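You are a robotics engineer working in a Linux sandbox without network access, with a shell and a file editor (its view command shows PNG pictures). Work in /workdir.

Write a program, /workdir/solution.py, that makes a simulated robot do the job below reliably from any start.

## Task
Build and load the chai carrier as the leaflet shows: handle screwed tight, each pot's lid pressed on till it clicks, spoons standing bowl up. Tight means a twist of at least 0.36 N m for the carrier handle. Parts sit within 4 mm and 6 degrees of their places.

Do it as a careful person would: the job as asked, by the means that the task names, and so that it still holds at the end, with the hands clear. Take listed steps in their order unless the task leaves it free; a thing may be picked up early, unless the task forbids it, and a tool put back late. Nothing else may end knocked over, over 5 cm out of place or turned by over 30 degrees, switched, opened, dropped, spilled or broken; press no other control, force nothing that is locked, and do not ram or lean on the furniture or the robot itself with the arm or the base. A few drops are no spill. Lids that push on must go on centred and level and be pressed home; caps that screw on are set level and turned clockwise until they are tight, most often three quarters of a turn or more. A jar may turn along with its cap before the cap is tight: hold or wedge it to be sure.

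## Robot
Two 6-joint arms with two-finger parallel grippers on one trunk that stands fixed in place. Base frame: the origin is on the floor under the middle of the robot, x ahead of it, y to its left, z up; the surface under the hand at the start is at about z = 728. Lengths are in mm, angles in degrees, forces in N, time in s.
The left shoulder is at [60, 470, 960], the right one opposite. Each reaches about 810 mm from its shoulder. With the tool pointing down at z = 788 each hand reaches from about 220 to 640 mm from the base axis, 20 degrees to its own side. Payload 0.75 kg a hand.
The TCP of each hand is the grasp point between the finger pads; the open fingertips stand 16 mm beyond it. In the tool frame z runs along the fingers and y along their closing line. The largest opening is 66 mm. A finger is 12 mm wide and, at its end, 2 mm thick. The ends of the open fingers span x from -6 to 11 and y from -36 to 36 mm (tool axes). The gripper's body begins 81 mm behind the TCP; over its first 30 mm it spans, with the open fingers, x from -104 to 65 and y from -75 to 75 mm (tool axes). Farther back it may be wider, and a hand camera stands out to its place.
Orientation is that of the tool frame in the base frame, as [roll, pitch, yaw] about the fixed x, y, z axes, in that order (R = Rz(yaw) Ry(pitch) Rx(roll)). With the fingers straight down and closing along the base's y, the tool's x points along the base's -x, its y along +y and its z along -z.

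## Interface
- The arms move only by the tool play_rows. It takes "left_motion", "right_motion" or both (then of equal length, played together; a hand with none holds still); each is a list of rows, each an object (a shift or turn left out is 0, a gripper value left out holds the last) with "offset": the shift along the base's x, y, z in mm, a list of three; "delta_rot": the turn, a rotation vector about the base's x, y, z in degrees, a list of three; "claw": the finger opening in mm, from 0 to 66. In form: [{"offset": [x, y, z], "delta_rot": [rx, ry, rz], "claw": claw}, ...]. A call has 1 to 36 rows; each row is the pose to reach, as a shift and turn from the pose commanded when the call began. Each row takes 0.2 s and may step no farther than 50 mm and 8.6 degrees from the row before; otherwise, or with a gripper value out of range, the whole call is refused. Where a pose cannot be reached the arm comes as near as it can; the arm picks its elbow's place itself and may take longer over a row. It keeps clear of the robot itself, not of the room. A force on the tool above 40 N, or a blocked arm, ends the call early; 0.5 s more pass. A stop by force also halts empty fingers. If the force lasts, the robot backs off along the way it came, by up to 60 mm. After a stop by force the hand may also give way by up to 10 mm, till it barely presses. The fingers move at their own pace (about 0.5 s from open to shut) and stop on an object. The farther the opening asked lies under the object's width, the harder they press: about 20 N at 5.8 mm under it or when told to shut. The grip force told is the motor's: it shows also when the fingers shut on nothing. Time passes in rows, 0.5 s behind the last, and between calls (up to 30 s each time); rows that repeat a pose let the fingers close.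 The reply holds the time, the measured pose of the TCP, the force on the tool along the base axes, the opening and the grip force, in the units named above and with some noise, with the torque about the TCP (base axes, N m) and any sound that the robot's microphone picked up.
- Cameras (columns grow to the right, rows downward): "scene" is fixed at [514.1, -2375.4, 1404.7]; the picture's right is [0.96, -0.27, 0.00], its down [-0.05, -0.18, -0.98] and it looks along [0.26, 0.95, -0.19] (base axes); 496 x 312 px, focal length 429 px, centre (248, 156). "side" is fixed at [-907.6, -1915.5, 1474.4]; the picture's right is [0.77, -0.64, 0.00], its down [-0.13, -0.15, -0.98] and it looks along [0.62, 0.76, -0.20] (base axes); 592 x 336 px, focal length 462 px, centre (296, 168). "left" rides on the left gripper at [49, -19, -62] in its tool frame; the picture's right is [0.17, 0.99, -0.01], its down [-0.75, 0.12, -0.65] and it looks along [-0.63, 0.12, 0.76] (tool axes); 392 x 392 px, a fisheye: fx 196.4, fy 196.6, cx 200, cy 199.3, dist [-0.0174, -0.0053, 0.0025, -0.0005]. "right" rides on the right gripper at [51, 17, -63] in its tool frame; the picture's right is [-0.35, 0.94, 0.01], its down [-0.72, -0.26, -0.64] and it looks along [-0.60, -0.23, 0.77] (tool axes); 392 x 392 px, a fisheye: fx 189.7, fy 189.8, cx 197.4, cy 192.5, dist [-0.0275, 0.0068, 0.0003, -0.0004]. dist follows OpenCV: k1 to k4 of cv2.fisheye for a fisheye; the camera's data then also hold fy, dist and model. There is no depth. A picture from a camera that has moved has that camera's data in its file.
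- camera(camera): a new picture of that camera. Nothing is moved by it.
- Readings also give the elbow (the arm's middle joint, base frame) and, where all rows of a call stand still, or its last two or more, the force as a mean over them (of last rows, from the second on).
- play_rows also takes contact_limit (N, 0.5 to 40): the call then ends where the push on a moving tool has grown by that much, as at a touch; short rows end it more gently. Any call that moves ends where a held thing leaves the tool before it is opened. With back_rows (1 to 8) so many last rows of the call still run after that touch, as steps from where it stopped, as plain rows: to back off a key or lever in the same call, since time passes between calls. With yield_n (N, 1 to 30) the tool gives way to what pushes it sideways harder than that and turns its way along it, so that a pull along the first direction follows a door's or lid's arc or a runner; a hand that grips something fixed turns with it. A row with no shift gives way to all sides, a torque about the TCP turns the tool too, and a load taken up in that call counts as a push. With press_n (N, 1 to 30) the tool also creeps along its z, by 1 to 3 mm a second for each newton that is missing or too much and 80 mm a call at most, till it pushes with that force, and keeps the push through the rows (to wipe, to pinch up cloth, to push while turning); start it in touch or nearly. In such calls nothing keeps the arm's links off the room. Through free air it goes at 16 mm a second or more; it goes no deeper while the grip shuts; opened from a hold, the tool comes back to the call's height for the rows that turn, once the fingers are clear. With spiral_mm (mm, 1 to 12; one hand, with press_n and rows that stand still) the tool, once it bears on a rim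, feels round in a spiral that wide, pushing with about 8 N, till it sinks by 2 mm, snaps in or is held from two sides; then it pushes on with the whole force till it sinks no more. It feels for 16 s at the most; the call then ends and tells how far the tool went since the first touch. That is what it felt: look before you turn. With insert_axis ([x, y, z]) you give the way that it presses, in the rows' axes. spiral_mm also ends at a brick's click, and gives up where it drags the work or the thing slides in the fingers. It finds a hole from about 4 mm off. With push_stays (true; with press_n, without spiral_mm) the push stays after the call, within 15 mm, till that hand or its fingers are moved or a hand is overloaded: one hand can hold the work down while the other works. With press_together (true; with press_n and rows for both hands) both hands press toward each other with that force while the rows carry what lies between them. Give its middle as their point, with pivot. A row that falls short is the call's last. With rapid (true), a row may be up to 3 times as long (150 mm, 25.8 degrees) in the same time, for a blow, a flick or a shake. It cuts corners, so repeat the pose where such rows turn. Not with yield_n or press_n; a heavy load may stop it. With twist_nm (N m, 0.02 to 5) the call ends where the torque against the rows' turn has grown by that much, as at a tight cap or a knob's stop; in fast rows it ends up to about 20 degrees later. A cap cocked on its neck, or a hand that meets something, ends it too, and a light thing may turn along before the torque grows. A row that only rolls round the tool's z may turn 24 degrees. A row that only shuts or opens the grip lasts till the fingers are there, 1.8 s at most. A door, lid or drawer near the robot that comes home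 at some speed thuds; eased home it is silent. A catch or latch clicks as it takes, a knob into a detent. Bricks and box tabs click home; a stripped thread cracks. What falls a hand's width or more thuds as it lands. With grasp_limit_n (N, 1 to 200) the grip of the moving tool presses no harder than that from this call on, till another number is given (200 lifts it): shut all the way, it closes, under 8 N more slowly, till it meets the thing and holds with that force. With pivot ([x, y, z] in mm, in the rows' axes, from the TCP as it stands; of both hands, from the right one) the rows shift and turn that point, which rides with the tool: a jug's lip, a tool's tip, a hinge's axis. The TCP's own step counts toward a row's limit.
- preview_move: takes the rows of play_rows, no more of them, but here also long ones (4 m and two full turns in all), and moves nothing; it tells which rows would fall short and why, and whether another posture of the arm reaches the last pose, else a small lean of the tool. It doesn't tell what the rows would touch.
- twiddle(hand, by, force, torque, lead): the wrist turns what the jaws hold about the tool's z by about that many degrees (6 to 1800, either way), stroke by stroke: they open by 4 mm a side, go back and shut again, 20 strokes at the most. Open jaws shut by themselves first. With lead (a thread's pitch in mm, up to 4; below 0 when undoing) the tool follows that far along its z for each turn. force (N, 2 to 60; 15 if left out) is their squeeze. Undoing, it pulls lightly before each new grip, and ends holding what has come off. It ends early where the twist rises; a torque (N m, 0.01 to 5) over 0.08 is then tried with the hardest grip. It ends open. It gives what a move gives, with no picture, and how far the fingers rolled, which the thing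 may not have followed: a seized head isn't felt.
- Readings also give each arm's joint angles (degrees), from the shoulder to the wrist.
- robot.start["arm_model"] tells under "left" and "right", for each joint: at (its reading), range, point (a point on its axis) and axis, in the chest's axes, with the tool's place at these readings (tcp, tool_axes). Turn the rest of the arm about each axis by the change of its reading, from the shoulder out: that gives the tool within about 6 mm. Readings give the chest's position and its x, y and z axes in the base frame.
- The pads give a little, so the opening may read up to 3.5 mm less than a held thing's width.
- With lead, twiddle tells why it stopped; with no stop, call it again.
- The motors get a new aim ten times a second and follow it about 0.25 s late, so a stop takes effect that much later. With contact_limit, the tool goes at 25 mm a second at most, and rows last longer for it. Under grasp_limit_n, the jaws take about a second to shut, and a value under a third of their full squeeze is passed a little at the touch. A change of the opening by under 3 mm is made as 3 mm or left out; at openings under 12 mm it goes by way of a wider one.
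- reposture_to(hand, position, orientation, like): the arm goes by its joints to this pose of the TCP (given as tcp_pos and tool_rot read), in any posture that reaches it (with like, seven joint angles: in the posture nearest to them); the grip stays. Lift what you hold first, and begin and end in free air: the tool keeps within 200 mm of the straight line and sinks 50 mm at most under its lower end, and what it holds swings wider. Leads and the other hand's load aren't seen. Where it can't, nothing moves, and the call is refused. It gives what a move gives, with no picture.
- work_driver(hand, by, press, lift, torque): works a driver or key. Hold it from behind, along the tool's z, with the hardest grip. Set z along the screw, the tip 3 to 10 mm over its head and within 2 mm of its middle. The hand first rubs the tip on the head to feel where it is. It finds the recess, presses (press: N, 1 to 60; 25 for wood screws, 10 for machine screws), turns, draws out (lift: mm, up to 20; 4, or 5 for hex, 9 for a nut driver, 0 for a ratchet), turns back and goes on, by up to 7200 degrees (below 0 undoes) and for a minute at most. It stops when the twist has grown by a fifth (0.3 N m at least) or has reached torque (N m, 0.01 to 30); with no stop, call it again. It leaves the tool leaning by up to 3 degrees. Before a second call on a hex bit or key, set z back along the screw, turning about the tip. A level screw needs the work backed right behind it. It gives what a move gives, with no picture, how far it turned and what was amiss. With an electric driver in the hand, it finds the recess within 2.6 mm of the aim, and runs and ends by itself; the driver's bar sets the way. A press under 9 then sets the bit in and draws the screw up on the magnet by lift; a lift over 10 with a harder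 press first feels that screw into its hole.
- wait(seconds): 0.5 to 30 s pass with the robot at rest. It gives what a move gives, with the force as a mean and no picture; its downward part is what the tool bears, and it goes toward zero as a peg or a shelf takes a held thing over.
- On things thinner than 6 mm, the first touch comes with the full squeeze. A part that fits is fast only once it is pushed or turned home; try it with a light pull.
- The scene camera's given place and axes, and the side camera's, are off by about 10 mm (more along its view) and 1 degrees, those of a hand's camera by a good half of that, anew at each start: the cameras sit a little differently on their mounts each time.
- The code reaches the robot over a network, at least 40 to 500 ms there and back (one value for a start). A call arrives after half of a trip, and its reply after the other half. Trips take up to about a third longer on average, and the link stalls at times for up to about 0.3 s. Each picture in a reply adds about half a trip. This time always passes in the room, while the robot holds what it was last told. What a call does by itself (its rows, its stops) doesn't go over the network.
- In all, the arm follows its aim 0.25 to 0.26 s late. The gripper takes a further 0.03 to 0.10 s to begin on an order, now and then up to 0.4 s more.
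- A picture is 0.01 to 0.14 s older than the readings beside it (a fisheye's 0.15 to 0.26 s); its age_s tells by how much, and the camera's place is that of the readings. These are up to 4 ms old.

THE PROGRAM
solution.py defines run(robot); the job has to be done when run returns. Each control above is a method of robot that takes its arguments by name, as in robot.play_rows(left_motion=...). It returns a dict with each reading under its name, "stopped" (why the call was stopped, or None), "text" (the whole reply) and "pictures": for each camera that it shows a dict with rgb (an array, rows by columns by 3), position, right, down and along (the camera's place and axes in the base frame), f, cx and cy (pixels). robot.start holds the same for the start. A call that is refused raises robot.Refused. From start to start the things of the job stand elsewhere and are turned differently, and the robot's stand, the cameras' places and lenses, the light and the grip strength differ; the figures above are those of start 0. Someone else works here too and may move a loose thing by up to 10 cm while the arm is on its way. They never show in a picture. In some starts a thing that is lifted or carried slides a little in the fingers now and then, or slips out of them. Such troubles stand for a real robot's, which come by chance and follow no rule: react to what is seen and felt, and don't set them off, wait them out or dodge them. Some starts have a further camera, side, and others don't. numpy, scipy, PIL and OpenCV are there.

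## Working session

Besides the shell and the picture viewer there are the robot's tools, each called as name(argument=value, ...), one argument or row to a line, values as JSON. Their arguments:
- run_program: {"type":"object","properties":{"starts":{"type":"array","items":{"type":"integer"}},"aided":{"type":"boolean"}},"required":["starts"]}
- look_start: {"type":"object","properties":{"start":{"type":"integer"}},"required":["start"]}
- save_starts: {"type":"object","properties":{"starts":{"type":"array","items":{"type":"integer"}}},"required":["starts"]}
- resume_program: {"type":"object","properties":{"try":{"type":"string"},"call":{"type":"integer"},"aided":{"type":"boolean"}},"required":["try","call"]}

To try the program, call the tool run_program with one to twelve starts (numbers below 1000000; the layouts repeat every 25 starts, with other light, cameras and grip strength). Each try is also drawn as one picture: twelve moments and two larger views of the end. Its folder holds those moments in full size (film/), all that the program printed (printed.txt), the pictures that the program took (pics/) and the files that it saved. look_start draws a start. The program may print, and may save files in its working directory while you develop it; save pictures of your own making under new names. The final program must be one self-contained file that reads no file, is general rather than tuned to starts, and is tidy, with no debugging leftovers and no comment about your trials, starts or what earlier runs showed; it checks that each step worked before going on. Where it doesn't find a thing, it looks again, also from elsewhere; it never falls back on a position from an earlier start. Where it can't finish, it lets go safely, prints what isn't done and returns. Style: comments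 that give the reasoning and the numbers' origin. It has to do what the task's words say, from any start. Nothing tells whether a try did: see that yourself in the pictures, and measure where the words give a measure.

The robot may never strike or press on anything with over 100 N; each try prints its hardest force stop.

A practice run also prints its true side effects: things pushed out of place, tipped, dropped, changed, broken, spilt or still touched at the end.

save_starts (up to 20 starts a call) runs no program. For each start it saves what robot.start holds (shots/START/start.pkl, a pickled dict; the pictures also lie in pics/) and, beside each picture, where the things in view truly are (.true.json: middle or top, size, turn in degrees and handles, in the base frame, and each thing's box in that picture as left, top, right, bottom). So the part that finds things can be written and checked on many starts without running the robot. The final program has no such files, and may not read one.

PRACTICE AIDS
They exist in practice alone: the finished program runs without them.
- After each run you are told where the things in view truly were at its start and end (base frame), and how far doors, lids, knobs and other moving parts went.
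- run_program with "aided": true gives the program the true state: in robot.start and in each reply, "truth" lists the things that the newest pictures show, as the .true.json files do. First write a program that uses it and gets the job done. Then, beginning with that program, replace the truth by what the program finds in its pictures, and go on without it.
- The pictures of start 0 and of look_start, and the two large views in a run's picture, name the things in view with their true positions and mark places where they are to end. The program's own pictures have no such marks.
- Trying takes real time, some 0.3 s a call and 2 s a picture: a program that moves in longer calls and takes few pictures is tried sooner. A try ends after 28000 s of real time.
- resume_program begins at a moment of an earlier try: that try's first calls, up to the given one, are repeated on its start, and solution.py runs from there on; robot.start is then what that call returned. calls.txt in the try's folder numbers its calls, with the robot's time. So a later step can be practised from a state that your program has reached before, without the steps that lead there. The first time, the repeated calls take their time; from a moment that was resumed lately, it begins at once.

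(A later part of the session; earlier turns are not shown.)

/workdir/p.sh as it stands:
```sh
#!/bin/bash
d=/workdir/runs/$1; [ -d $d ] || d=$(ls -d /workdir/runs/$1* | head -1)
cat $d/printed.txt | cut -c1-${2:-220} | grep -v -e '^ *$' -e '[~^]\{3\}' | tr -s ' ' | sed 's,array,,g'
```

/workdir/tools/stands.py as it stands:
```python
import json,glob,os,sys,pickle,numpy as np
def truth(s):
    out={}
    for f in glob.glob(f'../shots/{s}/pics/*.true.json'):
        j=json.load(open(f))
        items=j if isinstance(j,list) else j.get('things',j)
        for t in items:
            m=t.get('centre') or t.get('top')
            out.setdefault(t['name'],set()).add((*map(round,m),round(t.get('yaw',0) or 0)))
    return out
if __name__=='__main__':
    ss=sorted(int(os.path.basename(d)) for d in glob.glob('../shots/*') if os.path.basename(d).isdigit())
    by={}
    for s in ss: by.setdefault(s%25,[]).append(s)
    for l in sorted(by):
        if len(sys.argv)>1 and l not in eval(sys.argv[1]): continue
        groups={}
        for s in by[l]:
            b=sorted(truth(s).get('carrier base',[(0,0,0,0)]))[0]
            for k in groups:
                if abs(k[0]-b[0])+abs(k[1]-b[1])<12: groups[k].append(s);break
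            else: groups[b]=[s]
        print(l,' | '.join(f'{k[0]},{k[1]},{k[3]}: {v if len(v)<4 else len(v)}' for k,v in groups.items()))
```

save_starts(
  starts=[803,828,853,878,903,805,830,855,880,905,813,838,863,888,913,814,839,864,889,914],
)

```text
shots/803: start.pkl, pics/000_scene.true.json, pics/000_right.true.json, pics/000_left.true.json, pics/000_side.true.json
shots/828: start.pkl, pics/000_scene.true.json, pics/000_right.true.json, pics/000_left.true.json, pics/000_side.true.json
shots/853: start.pkl, pics/000_scene.true.json, pics/000_right.true.json, pics/000_left.true.json, pics/000_side.true.json
shots/878: start.pkl, pics/000_scene.true.json, pics/000_right.true.json, pics/000_left.true.json, pics/000_side.true.json
shots/903: start.pkl, pics/000_scene.true.json, pics/000_right.true.json, pics/000_left.true.json, pics/000_side.true.json
shots/805: start.pkl, pics/000_scene.true.json, pics/000_right.true.json, pics/000_left.true.json, pics/000_side.true.json
shots/830: start.pkl, pics/000_scene.true.json, pics/000_right.true.json, pics/000_left.true.json, pics/000_side.true.json
shots/855: start.pkl, pics/000_scene.true.json, pics/000_right.true.json, pics/000_left.true.json, pics/000_side.true.json
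shots/880: start.pkl, pics/000_scene.true.json, pics/000_right.true.json, pics/000_left.true.json, pics/000_side.true.json
shots/905: start.pkl, pics/000_scene.true.json, pics/000_right.true.json, pics/000_left.true.json, pics/000_side.true.json
shots/813: start.pkl, pics/000_scene.true.json, pics/000_right.true.json, pics/000_left.true.json, pics/000_side.true.json
shots/838: start.pkl, pics/000_scene.true.json, pics/000_right.true.json, pics/000_left.true.json, pics/000_side.true.json
shots/863: start.pkl, pics/000_scene.true.json, pics/000_right.true.json, pics/000_left.true.json, pics/000_side.true.json
shots/888: start.pkl, pics/000_scene.true.json, pics/000_right.true.json, pics/000_left.true.json, pics/000_side.true.json
shots/913: start.pkl, pics/000_scene.true.json, pics/000_right.true.json, pics/000_left.true.json, pics/000_side.true.json
shots/814: start.pkl, pics/000_scene.true.json, pics/000_right.true.json, pics/000_left.true.json, pics/000_side.true.json
shots/839: start.pkl, pics/000_scene.true.json, pics/000_right.true.json, pics/000_left.true.json, pics/000_side.true.json
shots/864: start.pkl, pics/000_scene.true.json, pics/000_right.true.json, pics/000_left.true.json, pics/000_side.true.json
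shots/889: start.pkl, pics/000_scene.true.json, pics/000_right.true.json, pics/000_left.true.json, pics/000_side.true.json
shots/914: start.pkl, pics/000_scene.true.json, pics/000_right.true.json, pics/000_left.true.json, pics/000_side.true.json
```

save_starts(
  starts=[815,840,865,890,915,818,843,868,893,918,821,846,871,896,921,807,832,857,882,907],
)

```text
shots/815: start.pkl, pics/000_scene.true.json, pics/000_right.true.json, pics/000_left.true.json, pics/000_side.true.json
shots/840: start.pkl, pics/000_scene.true.json, pics/000_right.true.json, pics/000_left.true.json, pics/000_side.true.json
shots/865: start.pkl, pics/000_scene.true.json, pics/000_right.true.json, pics/000_left.true.json, pics/000_side.true.json
shots/890: start.pkl, pics/000_scene.true.json, pics/000_right.true.json, pics/000_left.true.json, pics/000_side.true.json
shots/915: start.pkl, pics/000_scene.true.json, pics/000_right.true.json, pics/000_left.true.json, pics/000_side.true.json
shots/818: start.pkl, pics/000_scene.true.json, pics/000_right.true.json, pics/000_left.true.json, pics/000_side.true.json
shots/843: start.pkl, pics/000_scene.true.json, pics/000_right.true.json, pics/000_left.true.json, pics/000_side.true.json
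shots/868: start.pkl, pics/000_scene.true.json, pics/000_right.true.json, pics/000_left.true.json, pics/000_side.true.json
shots/893: start.pkl, pics/000_scene.true.json, pics/000_right.true.json, pics/000_left.true.json, pics/000_side.true.json
shots/918: start.pkl, pics/000_scene.true.json, pics/000_right.true.json, pics/000_left.true.json, pics/000_side.true.json
shots/821: start.pkl, pics/000_scene.true.json, pics/000_right.true.json, pics/000_left.true.json, pics/000_side.true.json
shots/846: start.pkl, pics/000_scene.true.json, pics/000_right.true.json, pics/000_left.true.json, pics/000_side.true.json
shots/871: start.pkl, pics/000_scene.true.json, pics/000_right.true.json, pics/000_left.true.json, pics/000_side.true.json
shots/896: start.pkl, pics/000_scene.true.json, pics/000_right.true.json, pics/000_left.true.json, pics/000_side.true.json
shots/921: start.pkl, pics/000_scene.true.json, pics/000_right.true.json, pics/000_left.true.json, pics/000_side.true.json
shots/807: start.pkl, pics/000_scene.true.json, pics/000_right.true.json, pics/000_left.true.json, pics/000_side.true.json
shots/832: start.pkl, pics/000_scene.true.json, pics/000_right.true.json, pics/000_left.true.json, pics/000_side.true.json
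shots/857: start.pkl, pics/000_scene.true.json, pics/000_right.true.json, pics/000_left.true.json, pics/000_side.true.json
shots/882: start.pkl, pics/000_scene.true.json, pics/000_right.true.json, pics/000_left.true.json, pics/000_side.true.json
shots/907: start.pkl, pics/000_scene.true.json, pics/000_right.true.json, pics/000_left.true.json, pics/000_side.true.json
```

save_starts(
  starts=[800,801,804,806,808,809,810,811,812,816,817,819,820,822,823,824,930,938,939,940],
)

```text
shots/800: start.pkl, pics/000_scene.true.json, pics/000_right.true.json, pics/000_left.true.json, pics/000_side.true.json
shots/801: start.pkl, pics/000_scene.true.json, pics/000_right.true.json, pics/000_left.true.json, pics/000_side.true.json
shots/804: start.pkl, pics/000_scene.true.json, pics/000_right.true.json, pics/000_left.true.json, pics/000_side.true.json
shots/806: start.pkl, pics/000_scene.true.json, pics/000_right.true.json, pics/000_left.true.json, pics/000_side.true.json
shots/808: start.pkl, pics/000_scene.true.json, pics/000_right.true.json, pics/000_left.true.json, pics/000_side.true.json
shots/809: start.pkl, pics/000_scene.true.json, pics/000_right.true.json, pics/000_left.true.json, pics/000_side.true.json
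shots/810: start.pkl, pics/000_scene.true.json, pics/000_right.true.json, pics/000_left.true.json, pics/000_side.true.json
shots/811: start.pkl, pics/000_scene.true.json, pics/000_right.true.json, pics/000_left.true.json, pics/000_side.true.json
shots/812: start.pkl, pics/000_scene.true.json, pics/000_right.true.json, pics/000_left.true.json, pics/000_side.true.json
shots/816: start.pkl, pics/000_scene.true.json, pics/000_right.true.json, pics/000_left.true.json, pics/000_side.true.json
shots/817: start.pkl, pics/000_scene.true.json, pics/000_right.true.json, pics/000_left.true.json, pics/000_side.true.json
shots/819: start.pkl, pics/000_scene.true.json, pics/000_right.true.json, pics/000_left.true.json, pics/000_side.true.json
shots/820: start.pkl, pics/000_scene.true.json, pics/000_right.true.json, pics/000_left.true.json, pics/000_side.true.json
shots/822: start.pkl, pics/000_scene.true.json, pics/000_right.true.json, pics/000_left.true.json, pics/000_side.true.json
shots/823: start.pkl, pics/000_scene.true.json, pics/000_right.true.json, pics/000_left.true.json, pics/000_side.true.json
shots/824: start.pkl, pics/000_scene.true.json, pics/000_right.true.json, pics/000_left.true.json, pics/000_side.true.json
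shots/930: start.pkl, pics/000_scene.true.json, pics/000_right.true.json, pics/000_left.true.json, pics/000_side.true.json
shots/938: start.pkl, pics/000_scene.true.json, pics/000_right.true.json, pics/000_left.true.json, pics/000_side.true.json
shots/939: start.pkl, pics/000_scene.true.json, pics/000_right.true.json, pics/000_left.true.json, pics/000_side.true.json
shots/940: start.pkl, pics/000_scene.true.json, pics/000_right.true.json, pics/000_left.true.json, pics/000_side.true.json
```

save_starts(
  starts=[825,826,829,831,833,834,835,836,837,841,842,844,845,847,848,849,928,943,946,955],
)

```text
shots/825: start.pkl, pics/000_scene.true.json, pics/000_right.true.json, pics/000_left.true.json, pics/000_side.true.json
shots/826: start.pkl, pics/000_scene.true.json, pics/000_right.true.json, pics/000_left.true.json, pics/000_side.true.json
shots/829: start.pkl, pics/000_scene.true.json, pics/000_right.true.json, pics/000_left.true.json, pics/000_side.true.json
shots/831: start.pkl, pics/000_scene.true.json, pics/000_right.true.json, pics/000_left.true.json, pics/000_side.true.json
shots/833: start.pkl, pics/000_scene.true.json, pics/000_right.true.json, pics/000_left.true.json, pics/000_side.true.json
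shots/834: start.pkl, pics/000_scene.true.json, pics/000_right.true.json, pics/000_left.true.json, pics/000_side.true.json
shots/835: start.pkl, pics/000_scene.true.json, pics/000_right.true.json, pics/000_left.true.json, pics/000_side.true.json
shots/836: start.pkl, pics/000_scene.true.json, pics/000_right.true.json, pics/000_left.true.json, pics/000_side.true.json
shots/837: start.pkl, pics/000_scene.true.json, pics/000_right.true.json, pics/000_left.true.json, pics/000_side.true.json
shots/841: start.pkl, pics/000_scene.true.json, pics/000_right.true.json, pics/000_left.true.json, pics/000_side.true.json
shots/842: start.pkl, pics/000_scene.true.json, pics/000_right.true.json, pics/000_left.true.json, pics/000_side.true.json
shots/844: start.pkl, pics/000_scene.true.json, pics/000_right.true.json, pics/000_left.true.json, pics/000_side.true.json
shots/845: start.pkl, pics/000_scene.true.json, pics/000_right.true.json, pics/000_left.true.json, pics/000_side.true.json
shots/847: start.pkl, pics/000_scene.true.json, pics/000_right.true.json, pics/000_left.true.json, pics/000_side.true.json
shots/848: start.pkl, pics/000_scene.true.json, pics/000_right.true.json, pics/000_left.true.json, pics/000_side.true.json
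shots/849: start.pkl, pics/000_scene.true.json, pics/000_right.true.json, pics/000_left.true.json, pics/000_side.true.json
shots/928: start.pkl, pics/000_scene.true.json, pics/000_right.true.json, pics/000_left.true.json, pics/000_side.true.json
shots/943: start.pkl, pics/000_scene.true.json, pics/000_right.true.json, pics/000_left.true.json, pics/000_side.true.json
shots/946: start.pkl, pics/000_scene.true.json, pics/000_right.true.json, pics/000_left.true.json, pics/000_side.true.json
shots/955: start.pkl, pics/000_scene.true.json, pics/000_right.true.json, pics/000_left.true.json, pics/000_side.true.json
```

```bash
cd /workdir/tools && python3 stands.py
```

```text
0 554,19,-101: 8
1 566,-40,-84: 5
2 549,136,-90: 7 | 569,38,-90: 12 | 531,-21,-90: [227] | 597,-484,-135: [252, 402] | 525,489,-90: [377]
3 553,61,-95: 7 | 551,-39,-95: [28, 803]
4 549,4,-84: 5
5 625,115,-91: [5, 880] | 562,-29,-91: 7 | 607,-84,-91: [55, 80]
6 534,23,-91: 5
7 487,-118,81: 10
8 542,-37,-89: 5
9 550,-30,-94: 5
10 538,106,-79: 5
11 561,24,-92: 5
12 555,8,-80: 5
13 610,28,-88: [13] | 613,-72,-88: 4 | 510,25,-88: 6
14 567,1,-63: 7 | 531,147,-63: [64, 914]
15 512,19,-81: [15, 815] | 566,-26,-81: 7
16 544,133,-86: 5
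17 556,44,-93: 5
18 598,-67,-85: 6 | 580,32,-85: [68, 893, 943]
19 569,105,-95: 5
20 592,-99,-91: 6
21 588,-49,-100: [21, 821, 846] | 597,51,-100: 9
22 602,-69,-89: 4 | 605,31,-89: [822]
23 564,-111,-87: 5
24 574,-21,-92: 5
```

```bash
cd /workdir && ./p.sh 052_start202 170 | sed -n '/CHECKPOINT 1 /,/CHECKPOINT 2 /p'; ./p.sh 052_start203 170 | grep -E "twist|stroke"; cat src/55_survey.py
```

```text
[100/36] CHECKPOINT 1 clock 202.2
[109/37] carrier 0.86 300 [ 2.7 3. -1.6 -0.2 -0. -0.3]
[117/39] carrier 0.77 489 [-2.8 -2.2 0.1 -0.9 0.1 0.4]
[117/39] correction True [-2.8 -2.2 1.6 0. 0. 0.4]
[117/39] PLAN plate right True 2.46 34.0 34.0 [ 0. 44.9 1.2] [ 590.5 -486. 771.9]
[121/40] seen plate 1.85 [ 0.9 0.5 1.8 -0. 0. -0. ]
[125/40] at [-0.6 0.4 -0. 0. 0.2 -0.1]
[126/40] width 47.3 [-0.5 0.6 -0. 0. 0.2 -0.1]
[128/41] hold plate 0.84 201 [ 0.2 -0.2 -0.7 -0.1 -2.2 -0. ] 47.3
[133/42] carrier 0.62 257 [ 2.9 2.7 -1.3 -0.2 -0. -0.3]
[135/42] watched [0.1 0.5 0.3 0. 0. 0.1] [([597.0, -484.0, 761.0], -135.0, 0)]
[140/43] hold plate 0.94 208 [ 0.3 0.2 -0.3 0.1 -1.8 0. ] 47.3
[142/44] hold plate 0.93 208 [-0. -0. 0. -0. -0.1 -0. ] 47.3
[149/45] hold plate 0.92 190 [-0.5 0. 0.4 -0.1 3.7 -0. ] 47.3
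[149/45] SINK 18.0 [ 2.8 2.1 16.2] [ 3.7 -0.1 18.7 -3.8 -0.5 0.2] [(([-3.5, 0.7]), 50.0, 4)]
[152/46] hold plate 0.93 207 [ 0.6 -0.1 -0.6 -0. -3.3 -0. ] 47.3
[152/46] SINK 18.0 [-0.5 1. 10.4] [ 0.6 1.3 11.1 -0. 0.1 0. ] [(([-0.7, -0.7]), 47.0, 1)]
[154/47] hold plate 0.87 208 [ 0.1 -0.1 -0.2 -0.1 -0.1 -0. ] 47.3
[154/47] SINK 10.0 [-0. 0. 2.1] [-0. 0.2 2.4 0.1 -0. -0.4] [(([0., 0.]), 39.0, 1)]
[158/48] INSPECT plate 1.82 [ 0.5 0.1 1.2 0.6 -0. -0.2] [(([-0.7, 0.7]), 39.0, 0)]
[158/48] CHECKPOINT 2 clock 304.1
[311/91] stroke 160.17 [-0. -0.4 -3.4] [ 2.8 -2.5 5. ] [23. 7. -8.] 16.8 32.7 [([372.0, 28.0, 847.0], -37.0, 0)] [([372.0, 28.0, 758.0], -94.0, 0)]
[331/91] stroke 159.52 [-0.2 0.3 -2.6] [-9.5 12.2 0. ] [-26. -14. -11.] 16.8 32.7 [([372.0, 29.0, 846.0], 143.0, 0)] [([372.0, 29.0, 758.0], -94.0, 0)]
[351/91] stroke 159.38 [-0.3 0.4 -4. ] [-3.3 5.5 3.3] [ -9. -24. -11.] 16.4 33.4 [([372.0, 29.0, 846.0], -37.0, 0)] [([372.0, 29.0, 758.0], -94.0, 0)]
[371/91] stroke 159.7 [-0.1 0.5 -5.1] [-6.3 9.7 0.2] [-17. -25. -11.] 16.4 30.6 [([372.0, 29.0, 845.0], 143.0, 0)] [([372.0, 29.0, 758.0], -94.0, 0)]
[391/91] stroke 159.63 [-0.2 0.2 -1.1] [0. 2. 7.7] [ 4. 0. -8.] 17.2 32.8 [([372.0, 29.0, 844.0], -37.0, 0)] [([372.0, 29.0, 758.0], -94.0, 0)]
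[411/91] stroke 159.27 [-0. 0.1 -3.3] [ 7. -10.9 11.8] [22. 26. 2.] 16.8 33.3 [([372.0, 29.0, 844.0], 143.0, 0)] [([372.0, 29.0, 758.0], -94.0, 0)]
[431/91] stroke 159.13 [-0.4 0.7 -4.8] [ 8.9 -12.3 11.4] [24. 16. -4.] 16.4 32.9 [([372.0, 29.0, 843.0], -37.0, 0)] [([372.0, 29.0, 758.0], -94.0, 0)]
[442/91] twist 42.2 [-8. 9.4 3.1] [-17. -22. 21.] 16.4 28.4 [([372.0, 29.0, 843.0], -100.0, 0)] [([372.0, 29.0, 758.0], -94.0, 0)]
[443/91] twist 44.7 [-9. 10.3 2.2] [-22. -19. 20.] 16.4 28.7 [([372.0, 29.0, 843.0], -102.0, 0)] [([372.0, 29.0, 758.0], -94.0, 0)]
[444/91] twist 47.12 [ 2.6 -7.1 7. ] [16. 26. 20.] 16.4 28.4 [([372.0, 29.0, 843.0], -105.0, 0)] [([372.0, 29.0, 758.0], -94.0, 0)]
[445/91] twist 49.52 [ 0.3 -2.6 5.2] [-7. 14. 24.] 16.4 28.2 [([372.0, 29.0, 843.0], -107.0, 0)] [([372.0, 29.0, 758.0], -94.0, 0)]
[446/91] twist 51.83 [ 0.1 -2.1 5.2] [-15. 10. 24.] 16.4 28.6 [([372.0, 29.0, 843.0], -110.0, 0)] [([372.0, 29.0, 758.0], -94.0, 0)]
[447/91] twist 54.42 [ 2.2 -5.8 8.2] [ 3. 11. 22.] 16.4 28.7 [([372.0, 29.0, 843.0], -112.0, 0)] [([372.0, 29.0, 758.0], -94.0, 0)]
[448/91] twist 56.78 [ 1.6 -5.7 9.1] [-6. 5. 19.] 16.4 28.7 [([372.0, 29.0, 843.0], -114.0, 0)] [([372.0, 29.0, 758.0], -94.0, 0)]
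[449/91] twist 72.36 [-4.7 3.5 2.9] [-18. -3. 43.] 16.8 29.0 [([372.0, 29.0, 843.0], -129.0, 0)] [([372.0, 29.0, 758.0], -94.0, 0)]
[450/91] twist 74.43 [-0.8 -2.8 5.9] [-10. 4. 47.] 16.8 29.1 [([372.0, 29.0, 843.0], -130.0, 0)] [([372.0, 29.0, 758.0], -94.0, 0)]
[451/91] twist 76.67 [ 3.1 -7.1 8. ] [14. 23. 54.] 16.8 29.5 [([372.0, 29.0, 843.0], -132.0, 0)] [([372.0, 29.0, 758.0], -94.0, 0)]
[452/91] twist 78.95 [ 0.9 -4.1 6. ] [ 7. 24. 64.] 16.8 29.6 [([372.0, 29.0, 843.0], -134.0, 0)] [([372.0, 29.0, 758.0], -94.0, 0)]
[453/91] stroke 77.95 [-0.3 0.1 -4.8] [ 4.4 -8.3 6.2] [20. 23. 7.] 16.8 29.1 [([372.0, 29.0, 843.0], -134.0, 0)] [([372.0, 29.0, 758.0], -94.0, 0)]
# --------------------------------------------------------------------------------------
# Keeping track of the things.
# --------------------------------------------------------------------------------------
# What the job needs, the easiest to tell first, since each rules out its spot for the rest.
STOCK = {"plate": 1, "base": 1, "glass": 6, "block": 1, "green lid": 1, "white lid": 1,
         "green pot": 1, "white pot": 1, "handle": 1, "sleeve": 1, "spoon": 2}
CROSSWISE = np.arange(-135, -45, 1.2)  # the turns of what is laid out facing the robot
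# Spots that each arm looks at on its side: ahead of the plate's rest and to the side of it,
# the least tilt of the hand, and how far it swings round from its straight way there.
SURVEY = [(170, 70, 25, 0), (300, 200, 25, -35), (350, 250, 30, 0), (320, 280, 25, 35), (300, 370, 20, 0),
          (150, 370, 10, 0), (160, 240, 15, 0), (10, 230, 5, 0), (0, 360, 5, 0)]


def survey(room, swing=0):
    """Pictures of the whole working area."""
    views = []
    for arm in room.arms[::-1]:
        for ahead, aside, tilt, more in SURVEY:
            views += room.look_at(arm, room.centre + [ahead, aside * arm.sign, 0], swing + more * arm.sign, tilt)
    return views


def map_clutter(room, views):
    """What has no part in the job: two leaflets at the back, and to the right two bowls,
    beyond which stands a tiffin frame some 230 mm tall."""
    def around(kind, xs, ys, count, yaws=None):
        grid = level_grid(xs, ys, CELL) + room.centre * [1, 1, 0]
        return [Thing(kind, pose) for score, pose in
                guesses(kind, RESTS[kind][0], views, grid, room.table, count, yaws) if score > 0.15]

    bowls = around("bowl", (-50, 480), (-720, -340), 2)
    room.things += bowls + around("leaflet", (200, 620), (-400, 400), 1, CROSSWISE) \
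        + around("leaflet", (180, 720), (-1000, -300), 1, CROSSWISE)
    for bowl in bowls:
        room.fixtures.append(spheres(bowl.middle + box((-60, 0, 60), [-130], (0, 60, 120, 180)), 45))


def whole_table(room):
    return level_grid((-200, 520), (-620, 500), CELL) + room.centre * [1, 1, 0]


def patch(spot, half):
    return level_grid((-half, half), (-half, half), CELL) + spot * [1, 1, 0]


def take_stock(room, views, grid, ways=1):
    """Search the views for whatever is missing. Gives the names that stay missing."""
    for name, count in room.wanted.items():
        lack = count - len(room.all(name))
        if lack and name == "spoon" and room.all("block"):
            room.things += standing_spoons(room.one("block"), views, room.table, room.resting(), lack)
            lack = (count - len(room.all(name))) * (ways > 1)
        if lack:
            room.things += search(name, views, grid, room.table, room.resting(), ways + (name == "handle"), lack,
                                  CROSSWISE if name in ("plate", "base", "block", "rest") else None)
    return [name for name, count in room.wanted.items() if len(room.all(name)) < count]


def prepare(room):
    """Calibrate the arms and find the things, from other sides too if some are hidden."""
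    room.things, room.fixtures = [], [DECK]
    room.things.append(Thing("plate", calibrate(room)))
    views = survey(room)
    map_clutter(room, views)
    for swing in (35, -35, None):
        missing = take_stock(room, views, whole_table(room))
        note('missing', missing, stock_errors(room))  #DEV
        if not missing or swing is None:
            break
        views += survey(room, swing)
    room.one("base")
    room.ground = ConvexHull(np.vstack([apply(thing.pose, thing.shape.corners)[:, :2]
                                        for thing in room.things if thing.name in STOCK])).equations
    room.floor = room.table


def level(pose, height):
    """The pose set level at a height."""
    return shift([*origin(pose)[:2], height]) @ turn(2, bearing(axis_of(pose, 0)))


def move_carrier(room, pose):
    room.one("base").pose = pose
    for thing in room.things:
        if thing.seat is not None:
            thing.pose = pose @ thing.seat


def locate_carrier(room, views, spot=0 * Z):
    """Measure the carrier anew, by the ring plate once that is on. Whatever calibration has
    left over is taken up so that the given spot of the carrier comes out right."""
    base, part = room.one("base"), room.top_of_carrier()
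    seat = np.eye(4) if part is base else part.seat
    best, screens = None, [thing for thing in room.things if thing is not part]
    for y, x, yaw in zip(*combos((0, -9, 9), (0, -9, 9), (0, -5, 5))):
        guess = level(base.pose, room.table) @ shift([x, y, 0]) @ turn(2, yaw)
        fit = Fit(part.shape.outline, guess @ seat, views, (8, 8, 2, 0.4, 0.4, 3), (8, 6, 4, 3, 2, 2),
                  screens, guess @ shift(spot))
        if best is None or fit.share > best.share + 0.05:
            best = fit
        if best.share > 0.62:
            break
    pose = best.pose @ inv(seat) @ shift(spot)
    note('carrier', best.share, best.count, untwist(inv(level(base.pose, room.table) @ shift(spot)) @ pose))  #DEV
    unmoved = norm(origin(pose) - apply(base.pose, spot)) < 2.5  # a glimpse is enough to tell that
    seen = best.share > 0.52 and best.count > (14 if unmoved and best.share > 0.7 else 35 if best.share > 0.8 else 50)
    if seen:
        move_carrier(room, level(pose, origin(pose)[2]) @ shift(-spot))
    return seen


def find_carrier(room, arm=None):
    """Look at the carrier, and search round about if it has been moved."""
    base = room.one("base")
    views = look_round(room, base.middle, (0,), arm)
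    if views and not locate_carrier(room, views):
        name, rise = ("base", 0) if room.top_of_carrier() is base else ("plate", PLATE_SEAT - PLATE_REST)
        views += look_round(room, base.middle, (-35, 35), arm)
        for found in search(name, views, patch(base.middle, 320), room.table + rise, [], yaws=CROSSWISE):
            move_carrier(room, level(found.pose, room.table))


def look_round(room, spot, swings=(-35, 0, 35), arm=None):
    spot = np.r_[spot[:2], room.table + 20]
    return [view for swing in swings for view in room.look_at(arm or room.nearest_arm(spot), spot, swing, 20)]


def look_again(room, everywhere):
    """After trouble: find anew the thing that was being handled, near its last spot or else
    anywhere, standing or lying. Till then the hands keep above all that may have moved."""
    def review(things, grid, least):
        merits = {}
        for thing in things:
            near = [view for view in best_views(thing, views) if norm(view.eye - thing.middle) < 450]
            found = refit_widely(thing, near, room.resting())
            if found.in_view > 0.4 or found.merit > 1 or thing is room.in_work:  # what is out of sight is not missed
                thing.pose, merits[thing] = found.pose, found.merit
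        sure = [thing for thing in room.things if merits.get(thing, least) >= least]
        room.things = list(sure)
        take_stock(room, views, grid, 2)
        for thing, merit in merits.items():  # a faint sight of it counts unless a clearer one turns up
            like = room.all(thing.name)
            if 1 < merit < least and not any(other.takes_up(thing.middle, 15) for other in like):
                weaker = [other for other in like if other not in [*sure, *merits] and other.merit < merit + 0.1]
                if len(like) < room.wanted[thing.name]:
                    room.things.append(thing)
                elif weaker:
                    room.things[room.things.index(weaker[-1])] = thing

    thing, views = room.in_work, []
    loose = [other for other in room.resting() if other.name in room.wanted and other not in room.carrier()]
    room.floor = room.table + 110
    try:
        find_carrier(room)
        if thing in loose:
            views += look_round(room, thing.middle)
            review(room.all("block") + room.loose("spoon") if thing.kind == "spoon" else [thing],
                   patch(thing.middle, 130 + thing.shape.size), 1.4)
        if everywhere or any(len(room.all(name)) < count for name, count in room.wanted.items()):
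            views += survey(room, 25 * (-1)**len(room.failed))
            review([other for other in loose if other in room.things], whole_table(room), 1)
        note('looked again', stock_errors(room))  #DEV
    finally:
        room.floor = room.table
```

```bash
cd /workdir && cat src/40_calib.py; ./p.sh 052_start202 220 | sed -n '1,/CHECKPOINT 0 /p'; grep -n "level_grid\|room.centre\|CROSSWISE" src/*.py | grep -v "^src/55\|^src/40"
```

```text
# --------------------------------------------------------------------------------------
# Calibration. The readings are degrees off the truth, so each arm first measures itself:
# its fingers show where the camera sits, the ring plate where the hand really goes.
# --------------------------------------------------------------------------------------
TABLE_ABOUT = 728.0  # the task's figure; only where the search for the plate begins
# The three edges by which a fully open finger stands out against the room.
FINGER_EDGES = [((16.0, 53.0, -24.0), (8.5, 36.5, 14.0), 16),
                ((6.9, 33.0, 16.0), (-2.5, 33.0, 16.0), 8),
                ((-3.76, 33.17, 14.0), (-5.02, 37.07, -46.0), 24)]


def fit_mount(views):
    """Place the camera on the hand by the open fingers, which alone stay sharp in the
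    mean of several pictures."""
    view, arm = copy.copy(views[0]), views[0].arm
    view.rgb, view.pose = np.mean([v.rgb for v in views], 0), arm.told_mount
    view.tone = np.mean([v.tone for v in views], 0)
    arm.grey = view.tone[view.clear > 0].mean(0)
    view.clear = np.ones_like(view.clear)
    mirror = np.array([1, -1, 1])
    outline = np.vstack([edge(a, b, n) for a, b, n in FINGER_EDGES]
                        + [edge(b * mirror, a * mirror, n) for a, b, n in FINGER_EDGES])
    offsets = np.c_[tuple(combos(*[np.arange(-18, 18.1, 1.5)] * 3))]
    pixels, normal = view.across(outline[:, :3] + offsets[:, None], outline[:, 3:6])
    bright = np.log(blur(view.rgb.max(2), 1) + 10)
    contrast = np.tanh(2 * (sample(bright, pixels + 2.5 * normal) - sample(bright, pixels - 2.5 * normal)))
    guess = shift(offsets[contrast.mean(1).argmax()])
    fit = Fit(lambda eye: outline, guess, [view], [9, 9, 9, 0.6, 0.6, 0.6], (3, 2, 2))
    arm.mount, arm.mount_firmness = inv(fit.pose) @ arm.told_mount, fit.firmness / 4


def search_plate(view, height):
    """Find the plate in one view by its eight big holes, each allowed some 7 mm of play
    because an uncalibrated view is skewed. Gives a Fit, or None."""
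    cell = 2.5
    grid = level_grid((130, 760), (-430, 430), cell)
    holes = circle_score(edge_field(*view.tone_at(grid + height * Z)), HOLE_RADIUS / cell)
    near = ndimage.maximum_filter(holes, 7)
    best = (0.0, None)
    for yaw in np.arange(-150, -30, 2.0):
        cells = apply(turn(2, yaw), BIG_HOLES)[:, :2] / cell
        score = sum(ndimage.shift(near + 0.2 * holes, -c.round(), order=0) for c in cells)
        if score.max() > best[0]:
            best = (score.max(), shift(grid.reshape(-1, 3)[score.argmax()] + height * Z) @ turn(2, yaw))
    if best[1] is None:
        return None
    guess, spots, marks = best[1], [], []
    for hole in BIG_HOLES:
        score = holes * (norm(grid[..., :2] - apply(guess, hole)[:2]) < 14)
        if score.max() > 0.25:
            marks.append(hole)
            spots.append(view.project(grid.reshape(-1, 3)[score.argmax()] + height * Z))
    if len(marks) < 4:
        return None
    rough = least_squares(lambda v: np.r_[(view.project(apply(guess @ twist(v), marks)) - spots).ravel(),
                                          v / [30, 30, 15, 4, 4, 10]], np.zeros(6), loss="soft_l1").x
    fit = Fit(lambda eye: PLATE_OUTLINE, guess @ twist(rough), [view], [30, 30, 30, 8, 8, 8], (5, 4, 3, 2, 2))
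    return fit if fit.share > 0.55 and fit.count > 130 else None


def adjust(arms, sightings, plate):
    """Choose each arm's joint zeros, shoulder and camera mount, and the level plate's pose,
    so that all sightings (view, plate's pose in the camera, root of its firmness) agree."""
    mounts = [arm.mount for arm in arms]

    def misses(values):
        for arm, mount, own in zip(arms, mounts, values[4:].reshape(2, 3, 6)):
            arm.zeros, arm.shoulder, arm.mount = own[0], arm.nominal @ twist(own[1]), twist(own[2]) @ mount
        pose = shift(values[:3]) @ turn(2, values[3])
        return np.array([root @ untwist(inv(view.arm.true_pose(view.q) @ view.arm.mount @ seen) @ pose)
                         for view, seen, root in sightings])

    # The task puts the errors at some millimetres and 2 to 6 degrees, mostly in the wrist.
    slack = np.array([1.5, 1, 1, 4, 3, 5, 8, 8, 4, 0.1, 0.1, 0.01])
    prior = block_diag(np.zeros((4, 4)), *[part for arm in arms
                                           for part in (np.diag(slack**-2), arm.mount_firmness)])
    values = np.r_[origin(plate), bearing(axis_of(plate, 0)), np.zeros(36)]
    for scale in (200, 50, 15, 6, 5, 5):
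        miss, slope = slopes_of(misses, values)
        trust = 1 / (1 + (norm(miss) / scale)**2)
        values = values - np.linalg.solve(np.einsum("n,nij,nik->jk", trust, slope, slope) + prior,
                                          np.einsum("n,nij,ni->j", trust, slope, miss) + prior @ values)
    return shift(values[:3]) @ turn(2, values[3]), norm(misses(values))


def sighting(view, fit):
    # However sharp the fit, the arm repeats itself only to about 0.3 mm and 0.08 degrees.
    spread = np.linalg.inv(fit.firmness) * 0.25 + np.diag(np.square([0.3] * 3 + [0.08] * 3))
    return view, inv(view.pose) @ fit.pose, np.linalg.cholesky(np.linalg.inv(spread)).T


# Postures that work every joint over the range that the job needs: how far the hand stands
# back from the plate and to its side, its height, and its azimuth, tilt and roll.
CALIBRATION_POSTURES = [(20, 60, 230, 0, 5, -100), (90, -40, 215, 30, 40, -60), (70, 0, 235, 0, 42, 0),
                        (60, -110, 215, 50, 35, 10), (-20, 0, 205, 0, 22, 0), (60, 110, 215, -50, 35, -10),
                        (90, 40, 215, -30, 40, 60), (20, -60, 230, 0, 5, 100), (130, 0, 330, 0, 15, 40)]


def calibrate(room):
    """Calibrate both arms. Gives the plate's pose."""
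    sightings = []
    for arm in room.arms:
        arm.fix_command()
    for arm in room.arms:
        room.travel(arm.partner, room.home(arm.partner))
        plate = None
        for x, y in ((330, 120), (350, 40), (280, 220)):
            room.travel(arm, arm.solve(aimed([x, y * arm.sign, TABLE_ABOUT + 290], -50 * arm.sign, 15,
                                             -30 * arm.sign))[0])
            own = [arm.look()]
            plate = search_plate(own[0], TABLE_ABOUT + PLATE_REST)
            if plate:
                break
        if not plate:
            raise Trouble("the ring plate is nowhere to be seen")
        centre = origin(plate.pose) * [1, 1, 0] + TABLE_ABOUT * Z
        out = arm.outward(centre)
        for back, side, height, azimuth, tilt, roll in CALIBRATION_POSTURES:
            spots = apply(turn(2, out), [[-back - more, side, height] for more in range(0, 200, 15)])
            q, ok = arm.solve(aimed(centre + spots, out + azimuth, tilt, roll))
            if ok.any() and room.route(arm, q[ok][0]) is not None:
                room.travel(arm, q[ok][0])
                own.append(arm.look())
        fit_mount(own)
        for view in own:
            view.place()
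            fit = search_plate(view, origin(plate.pose)[2])
            if fit:
                sightings.append(sighting(view, fit))
    plate, misfit = adjust(room.arms, sightings, plate.pose)
    note("calibration misfit", misfit)  #DEV
    for arm in room.arms:  # a good sighting is off by about 4 times its spread
        if sum(view.arm is arm and miss < 12 for (view, *_), miss in zip(sightings, misfit)) < 5:
            raise Trouble(f"the {arm.side} hand's pictures of the ring plate do not agree")
    room.centre = origin(plate) - PLATE_REST * Z
    room.table = room.centre[2]
    room.floor = room.table + 150
    return plate


[37/15] calibration misfit [2.8 1.4 0.9 2. 5.1 8.7 2.7 2.4 3.5 2.4 2.7 2.1 3.6 2.5 5.6]
[73/32] spoon [-22. 0. 6.] 1.3 0.92
[73/32] spoon [22. -0. 6.] 1.43 1.14
[73/32] spoon [ 39.8 -34.9 5.7] 1.28 0.97
[73/32] spoon [54.6 14.6 5.7] 1.17 0.86
[73/32] spoon [16.5 17.9 5.7] 1.05 0.77
[73/32] missing [] [('handle', ([ 355.8, -505.5, 796.7]), 82), ('spoon', ([ 221.1, -593.9, 795.9]), 46)]
[73/32] CHECKPOINT 0 clock 132.5
src/30_view.py:211:def level_grid(x_range, y_range, cell):
src/45_find.py:178:    grid = level_grid((-130, 130), (-130, 130), CELL) + origin(block.pose) * [1, 1, 0]
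src/60_plan.py:118:    axes = shift(room.centre) @ turn(2, bearing(axis_of(room.one("base").pose, 0)))
src/70_skills.py:244:                           rod(room.centre, origin(room.one("base").pose), 180, 20)])
src/80_job.py:207:        take_stock(room, [view for arm in room.arms for view in room.look_at(arm, room.centre)], patch(room.centre, 200))
```

```bash
cd /workdir && cat src/45_find.py; cat exp/full.py; sed -n 1,200p tools/mock.py
```

```text
# --------------------------------------------------------------------------------------
# Finding things. Seen from anywhere, a level rim falls on the same spot of a plane at its
# own height; so the edges of all views are laid on that plane and searched for the rim.
# --------------------------------------------------------------------------------------
CELL = 2.0
# The ways a thing can rest: its pose on the table, the height of the rim or contour that is
# searched for, and the turn after which it looks the same. The first is the usual way.
ON_SIDE = turn(0, 90)
RESTS = {
    "plate": [(shift(height * Z), height, 180) for height in (PLATE_REST, PIN_TOP)],
    "base": [(np.eye(4), 10, 180)],
    "sleeve": [(np.eye(4), 34, 0), (shift(11 * Z) @ ON_SIDE, 11, 180)],
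    "handle": [(shift(13 * Z) @ turn(0, 91), 11, 360), (shift(3 * Z), BAR_HEIGHT + 3, 180)],
    "glass": [(np.eye(4), 85, 0), (shift(21 * Z) @ turn(0, 85), 25, 360)],
    "pot": [(np.eye(4), 70, 0), (shift(25 * Z) @ ON_SIDE, 25, 360)],
    "lid": [(np.eye(4), 11, 0)],
    "spoon": [(shift(3 * Z) @ ON_SIDE, 3, 360)],
    "rest": [(np.eye(4), 16, 180)],
    "block": [(np.eye(4), 36, 360)],
    "bowl": [(np.eye(4), 51, 0)],
    "leaflet": [(LEANING, 2, 360)],
}
# How far a resting thing may be off: along x, y and z of the room, then about them.
STANDING, LYING = (8, 8, 0.7, 0.1, 0.1, 8), (8, 8, 3, 3, 3, 8)


def laid_flat(views, grid, height):
    """The views' edge field and their darkness against the surroundings, on a level plane.
    Near and steep views count most."""
    total, weights = 0.0, 0.03
    for view in views:
        tone, clear = view.tone_at(grid + height * Z)
        way = view.eye - grid - height * Z
        weight = np.float32(clear * way[..., 2] / 200 * (200 / norm(way))**4)[..., None]
        stretch = np.maximum(1, norm(way)**1.5 / np.abs(way[..., 2])**0.5 / view.focal[0] / CELL)
        light = tone.max(2) * clear
        dark = blur(light, 9) / (blur(clear, 9) + 1e-3) - blur(light, 2) / (blur(clear, 2) + 1e-3)
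        total, weights = total + np.dstack([edge_field(tone, clear, 0.7, 0.03 / stretch), dark]) * weight, weights + weight
    return total / weights


def match(field, outline):
    """How much of a level outline lies on edges along it, with its origin at each cell."""
    half = int(np.abs(outline[:, :2]).max() / CELL) + 4
    angle = 2 * np.radians(bearing(outline[:, 3:6]) + 90)
    span = np.arange(-half, half + 1)[:, None]
    rows, columns = (np.exp(-(span - outline[:, k] / CELL)**2) for k in (0, 1))
    return sum(cv2.filter2D(field[..., k], -1, np.float32(rows * wave(angle) @ columns.T), borderType=cv2.BORDER_CONSTANT)
               for k, wave in enumerate((np.cos, np.sin))) / (np.pi * len(outline))


def peaks(score, count):
    """The cells of the highest local maxima."""
    found = map(tuple, np.argwhere((score == ndimage.maximum_filter(score, 15)) & (score > 0.05)))
    return sorted(found, key=lambda at: -score[at])[:count]


def guesses(kind, rest, views, grid, table, count, yaws=None):
    """The likeliest poses of a thing that rests in a given way, each with its score."""
    pose, height, period = rest
    shape, field = SHAPES[kind], laid_flat(views, grid, table + height)
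    pose = shift(-apply(pose, shape.middle) * [1, 1, 0]) @ pose
    outline = placed(pose, shape.outline(apply(inv(pose), [1, 1, 1e4])))
    outline = outline[np.abs(outline[:, 2] - height) < 8]
    if yaws is None:
        yaws = np.arange(0, period + 0.1, 220 / norm(outline[:, :2]).max())  # steps of 4 mm
    best, turned = np.full(grid.shape[:2], -1.0), np.zeros(grid.shape[:2])
    for yaw in yaws:
        score = match(field, placed(turn(2, yaw), outline))
        turned, best = np.where(score > best, yaw, turned), np.maximum(score, best)
    if kind == "sleeve":  # small and black: its darkness tells more than its rim
        best = best / 2 + ndimage.maximum_filter(laid_flat(views, grid, table + height / 2)[..., 2], 3)
    return [(best[at], shift(grid[at] + table * Z) @ turn(2, turned[at]) @ pose) for at in peaks(best, count)]


def best_views(thing, views, count=4):
    """The nearest views that have most of a thing in them."""
    points = thing.spheres()[:, :3]
    worth = [view.sees(points).mean()**2 / norm(view.eye - thing.middle) for view in views]
    return [views[i] for i in np.argsort(worth)[::-1][:count] if worth[i] > 0]


def colour_fits(thing, views):
    """Whether the thing has the colour of its name. Against the camera's mean tone, green
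    parts have 0.2 more green than red and blue; the sleeve is 0.25 darker, its bore 0.8."""
    def tone_of(local):
        points = apply(thing.pose, np.vstack(local))
        tones = [sample(v.tone, v.project(points))[v.sees(points)] - v.arm.grey for v in views]
        return np.median(np.vstack(tones + [np.zeros(3)]), 0)

    tone = tone_of([piece.mean(0) + 0.7 * (piece - piece.mean(0)) for piece in thing.shape.pieces])
    green = tone @ [-0.5, 1, -0.5] > 0.12
    if thing.kind == "sleeve":  # its top may shine
        return not green and (tone.mean() < -0.15 or tone_of([34 * Z, 33 * Z, 32 * Z]).mean() < -0.6)
    return {"green": green, "white": not green and tone.mean() > -0.2}.get(thing.name.split()[0], True)


# The share of its outline that a thing shows at the least; wrong spots mostly show half that.
LEAST_SHARE = {"glass": 0.4, "pot": 0.36, "sleeve": 0.5, "handle": 0.45, "rest": 0.4}


def refit(thing, views, screens=(), slack=None, about=None, reaches=(6, 4, 3, 2)):
    """Move a copy of a thing onto the edges nearby. Its merit is over 1 if it is there."""
    found = copy.copy(thing)
    found.merit = found.in_view = 0
    views = best_views(thing, views)
    if views:
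        usual = STANDING if lean(thing.pose) < 1 and thing.kind not in ("handle", "spoon") else LYING
        fit = Fit(thing.shape.outline, thing.pose, views, slack or usual, reaches,
                  [screen for screen in screens if screen is not thing],
                  shift(thing.middle if about is None else about))
        found.pose, found.in_view = fit.pose, fit.in_view
        if colour_fits(found, views):  # a glimpse of a small part proves little
            found.merit = fit.share * min(1, fit.in_view / 0.4) / LEAST_SHARE.get(thing.kind, 0.5)
    return found


def refit_widely(thing, views, screens):
    """The same from several starts, since a thin outline may catch on the wrong edge."""
    starts = list(shift(4 * heading(np.arange(0, 360, 72))) @ thing.pose)
    screens = [screen for screen in screens if screen is not thing]
    return max((refit(Thing(thing.name, pose), views, screens) for pose in [thing.pose] + starts),
               key=lambda found: found.merit)


def search(name, views, grid, table, others, ways=1, count=1, yaws=None):
    """Up to `count` things of a name, in the first so many ways of resting, that are seen
    on the grid where none of the others stands."""
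    def ranked(pairs):
        """What shows in one view only counts less: it may be anything along that line of sight."""
        return sorted(pairs, key=lambda pair: -(pair[0] + 0.5) * pair[1].merit * (3 + len(best_views(pair[1], views, 2))))

    kind, tried, found = name.split()[-1], [], []
    for rest in RESTS[kind][:ways]:
        for score, pose in guesses(kind, rest, views, grid, table, count + 6 + grid.size // 40000, yaws):
            thing = Thing(name, pose)
            if not any(other.takes_up(thing.middle, 4) for other in others):
                tried.append((score, refit(thing, views, others)))
    tried = [(score, refit_widely(thing, views, others)) for score, thing in ranked(tried)[:count + 4]]
    for _, thing in tried:
        if lean(thing.pose) > 45 and kind != "handle":  # toppled, it has two straight sides, as much else has
            thing.merit *= min(1, thing.in_view / 0.8) / 1.4
    tried = ranked(tried)
    record('search', name, [((s + .5) * t.merit, t) for s, t in tried])  #DEV
    for _, thing in tried:
        if thing.merit > 1 and not any(other.takes_up(thing.middle, 15) for other in found):
            found.append(thing)
    return found[:count]


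def stands_out(view, points):
    """How clearly a thin upright rod shows at each point, from 0 to 1, and if it is in view."""
    aside = 5 * unit(np.cross(view.eye - points, Z))
    (left, a), (middle, b), (right, c) = (view.tone_at(points + k * aside) for k in (-1, 0, 1))
    return np.tanh(np.minimum(norm(middle - left), norm(middle - right)) / 0.2), a * b * c


def stems(views, grid, table):
    """How clearly such a rod stands over each cell, above the spoons' block or the plate."""
    total, weights = 0.0, 0.3
    for view in views:
        for height in table + np.array([47, 58, 69, 80]):
            clearly, seen = stands_out(view, grid + height * Z)
            weight = seen * norm((view.eye - grid)[..., :2]) * 200 / norm(view.eye - grid - height * Z)**2
            total, weights = total + weight * clearly, weights + weight
    return total / weights


def spoon_at(foot, views, screens):
    """The spoon that stands on a spot, turned any way and leaning a little."""
    tries = [refit(Thing("spoon", shift(foot) @ turn(2, yaw)), views, screens,
                   (1.5, 1.5, 0.7, 2.5, 2.5, 20), foot + 15 * Z, (4, 3, 2, 2)) for yaw in range(0, 180, 30)]
    return max(tries, key=lambda spoon: spoon.merit)


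def standing_spoons(block, views, table, others, count):
    """Up to `count` spoons: in the block's holes, or else upright somewhere near it."""
    grid = level_grid((-130, 130), (-130, 130), CELL) + origin(block.pose) * [1, 1, 0]
    score = stems(views, grid, table)
    feet = [*apply(block.pose, BLOCK_HOLES)] + [grid[at] + (table + 6) * Z for at in peaks(score, 3)]
    found = []
    for i, foot in enumerate(feet):
        if not any(norm(foot - other) < 15 for other in feet[:i]) \
                and not any(other.takes_up(foot, 12) for other in others if other is not block):
            spoon = spoon_at(foot, views, others)
            rank = spoon.merit * score[norm((grid - foot)[..., :2]) < 5].max() + 0.1 * (i < 2)
            note('spoon', apply(inv(block.pose), foot), spoon.merit, rank)  #DEV
            found.append((rank, spoon))
    return [spoon for _, spoon in sorted(found, key=lambda pair: -pair[0]) if spoon.merit > 1][:count]


exec(open('/workdir/tools/off.py').read())
LOG=[];W={'w':0,'turn':0}
def note(*a): LOG.append(a)
def play(self,commands,claw=None,**o):
    self.command=commands[-1];q=self.aim()
    if len(commands)==1: W['turn']+=q[5]-self.q[5];self.q=self.q.copy();self.q[5]=q[5]
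    if claw is not None: self.width=W['w'] if claw==0 else min(claw,66)
    self.reply=dict(self.reply);self.reply[self.side+'_torque']=[0,0,.7*(W['turn']>1480)];W['rows']+=len(commands);W['calls']+=1
def follow(self,path,effort=0.,**o):
    self.q=np.array(path[-1]);self.command=forward(self.nominal,self.q);self.heard+='click';W['rows']+=len(path)+1;W['calls']+=1
    self.reply=dict(self.reply);self.reply[self.side+'_elbow']=origin(self.shoulder@turn(2,self.q[0])@turn(1,self.q[1])@shift(UPPER_ARM))
class V0: index=0
Arm.play=play;Arm.follow=follow;Arm.look=lambda s:V0();Arm.fix_command=lambda s:None
def refit(t,*a,**k): t=copy.copy(t);t.merit=2;t.in_view=1;return t
def check_hold(room,arm): arm.held.pose=arm.pose@arm.in_hand;return V0()
def locate_carrier(*a): return True
def inspect(room,t,v): t.pose=room.one('base').pose@t.seat;W['w']=17
def search(name,*a,**k): return [Thing('rest',W['rest'])]
def find_bar(room,arm,h): stand_handle(room,h,46,heading(np.random.uniform(0,180)))
def find_carrier(room,arm=None):
    if not look_round(room,room.one('base').middle,(0,),arm): print('NO VIEW')
def press_on(arm): pass
def take_stock(room,*a): room.things.append(Thing('rest',W['rest']))
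_grasp=grasp
def grasp(room,plan): W['w']=plan.width;_grasp(room,plan);W['w']=17 if plan.thing.seat is not None else plan.width
import os
Arm.strength=lambda s:float(os.environ.get('GRIP',33))
_lift=lift_plate
def lift_plate(room,plan,sagging):
    _lift(room,plan,sagging)
    if sagging: plan.arm.move(shift(50*Z)@plan.arm.pose);plan.arm.in_hand=inv(plan.end_grip)
if os.environ.get('N'): STEPS[:]=STEPS[:int(os.environ['N'])]
ALL=[*range(25),27,28,30,55,38,63,64,40,68,46]
def load_room(s):
    d=surveys()[s%25];room=rd(d,'room')
    c=lambda s:np.array([t for t in truth(s) if t['name']=='carrier base'][0]['centre']);dv=(c(s)-c(s%25))*[1,1,0]
    for t in room.things: t.pose=shift(dv)@t.pose
    room.fixtures=[f+np.r_[dv,0] for f in room.fixtures];room.centre=room.centre+dv
    room.reserve=RESERVE;room.failed=[];room.homes={};room.wanted=dict(STOCK);room.floor=room.table;room.fixtures.append(DECK)
    for t in room.things: t.shape=SHAPES[t.kind];t.seat=None
    for a in room.arms: a.partner=room.arms[a is room.arms[0]];a.heard='';a.robot=types.SimpleNamespace(Refused=KeyError);a.extra_trail=np.zeros((2,6));a.effort=0
    if not room.all('sleeve'): room.things.append(Thing('sleeve',shift([668.4,-359.4,room.table])))
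    room.ground=ConvexHull(np.vstack([apply(t.pose,t.shape.corners)[:,:2] for t in room.things if t.name in STOCK])).equations
    W.update(rest=shift(-19*Z)@room.one('plate').pose,turn=0,rows=0,calls=0)
    if d.endswith('t21'): W['rest']=W['rest']@turn(2,18)
    return room
if __name__=='__main__':
  sel=eval(sys.argv[2]) if len(sys.argv)>2 else ALL
  for s in sel[int(sys.argv[1])::2]:
    room=load_room(s);d=f'start{s}';t0=time.time();LOG.clear();out=''
    class R: Refused=KeyError
    for what,step,*args in STEPS:
        for tries in range(3):
            try: step(room,*args);room.failed=[];room.reserve=RESERVE;break
            except Trouble as e:
                if not out: dump(f'/tmp/fail{d.split("start")[1]}.pkl',room)
                out+=f'[{what[:14]}: {e} @'+'>'.join(f.name for f in traceback.extract_tb(e.__traceback__)[2:])+'] '
                room.failed += [arm.pose for arm in room.arms if not room.is_parked(arm)];clear_hands(room)
        else: out+='FAIL';break
    P=[l for l in LOG if l[0]=='PLAN']
    print(d.split('start')[1],f"cpu{time.time()-t0:.0f} sim{W['rows']*.2+W['calls']*.8:.0f}",*[f"{l[1].split()[-1][:2]}{l[2][0]}{l[5]:.0f}/{l[6]:.0f}{'' if l[3] else '>'}:{l[4]:.1f}" for l in P if (not l[3] and l[4]>6) or l[4]>6 or (l[1]=='rest' and l[4]>5) or (l[1]=='plate' and len(STEPS)<3)],*[l[7].round() for l in P if l[1]=='plate' and len(STEPS)<3],*[f'tight{l[1]:.2f}' for l in LOG if l[0]=='tight route'],*[f'gap{l[1]:.0f}' for l in LOG if l[0]=='tow gap' and l[1]<8],*[f'push{l[1][0]}{l[2]:.1f}' for l in LOG if l[0]=='PUSH' and l[2]>3],out,flush=True)
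```

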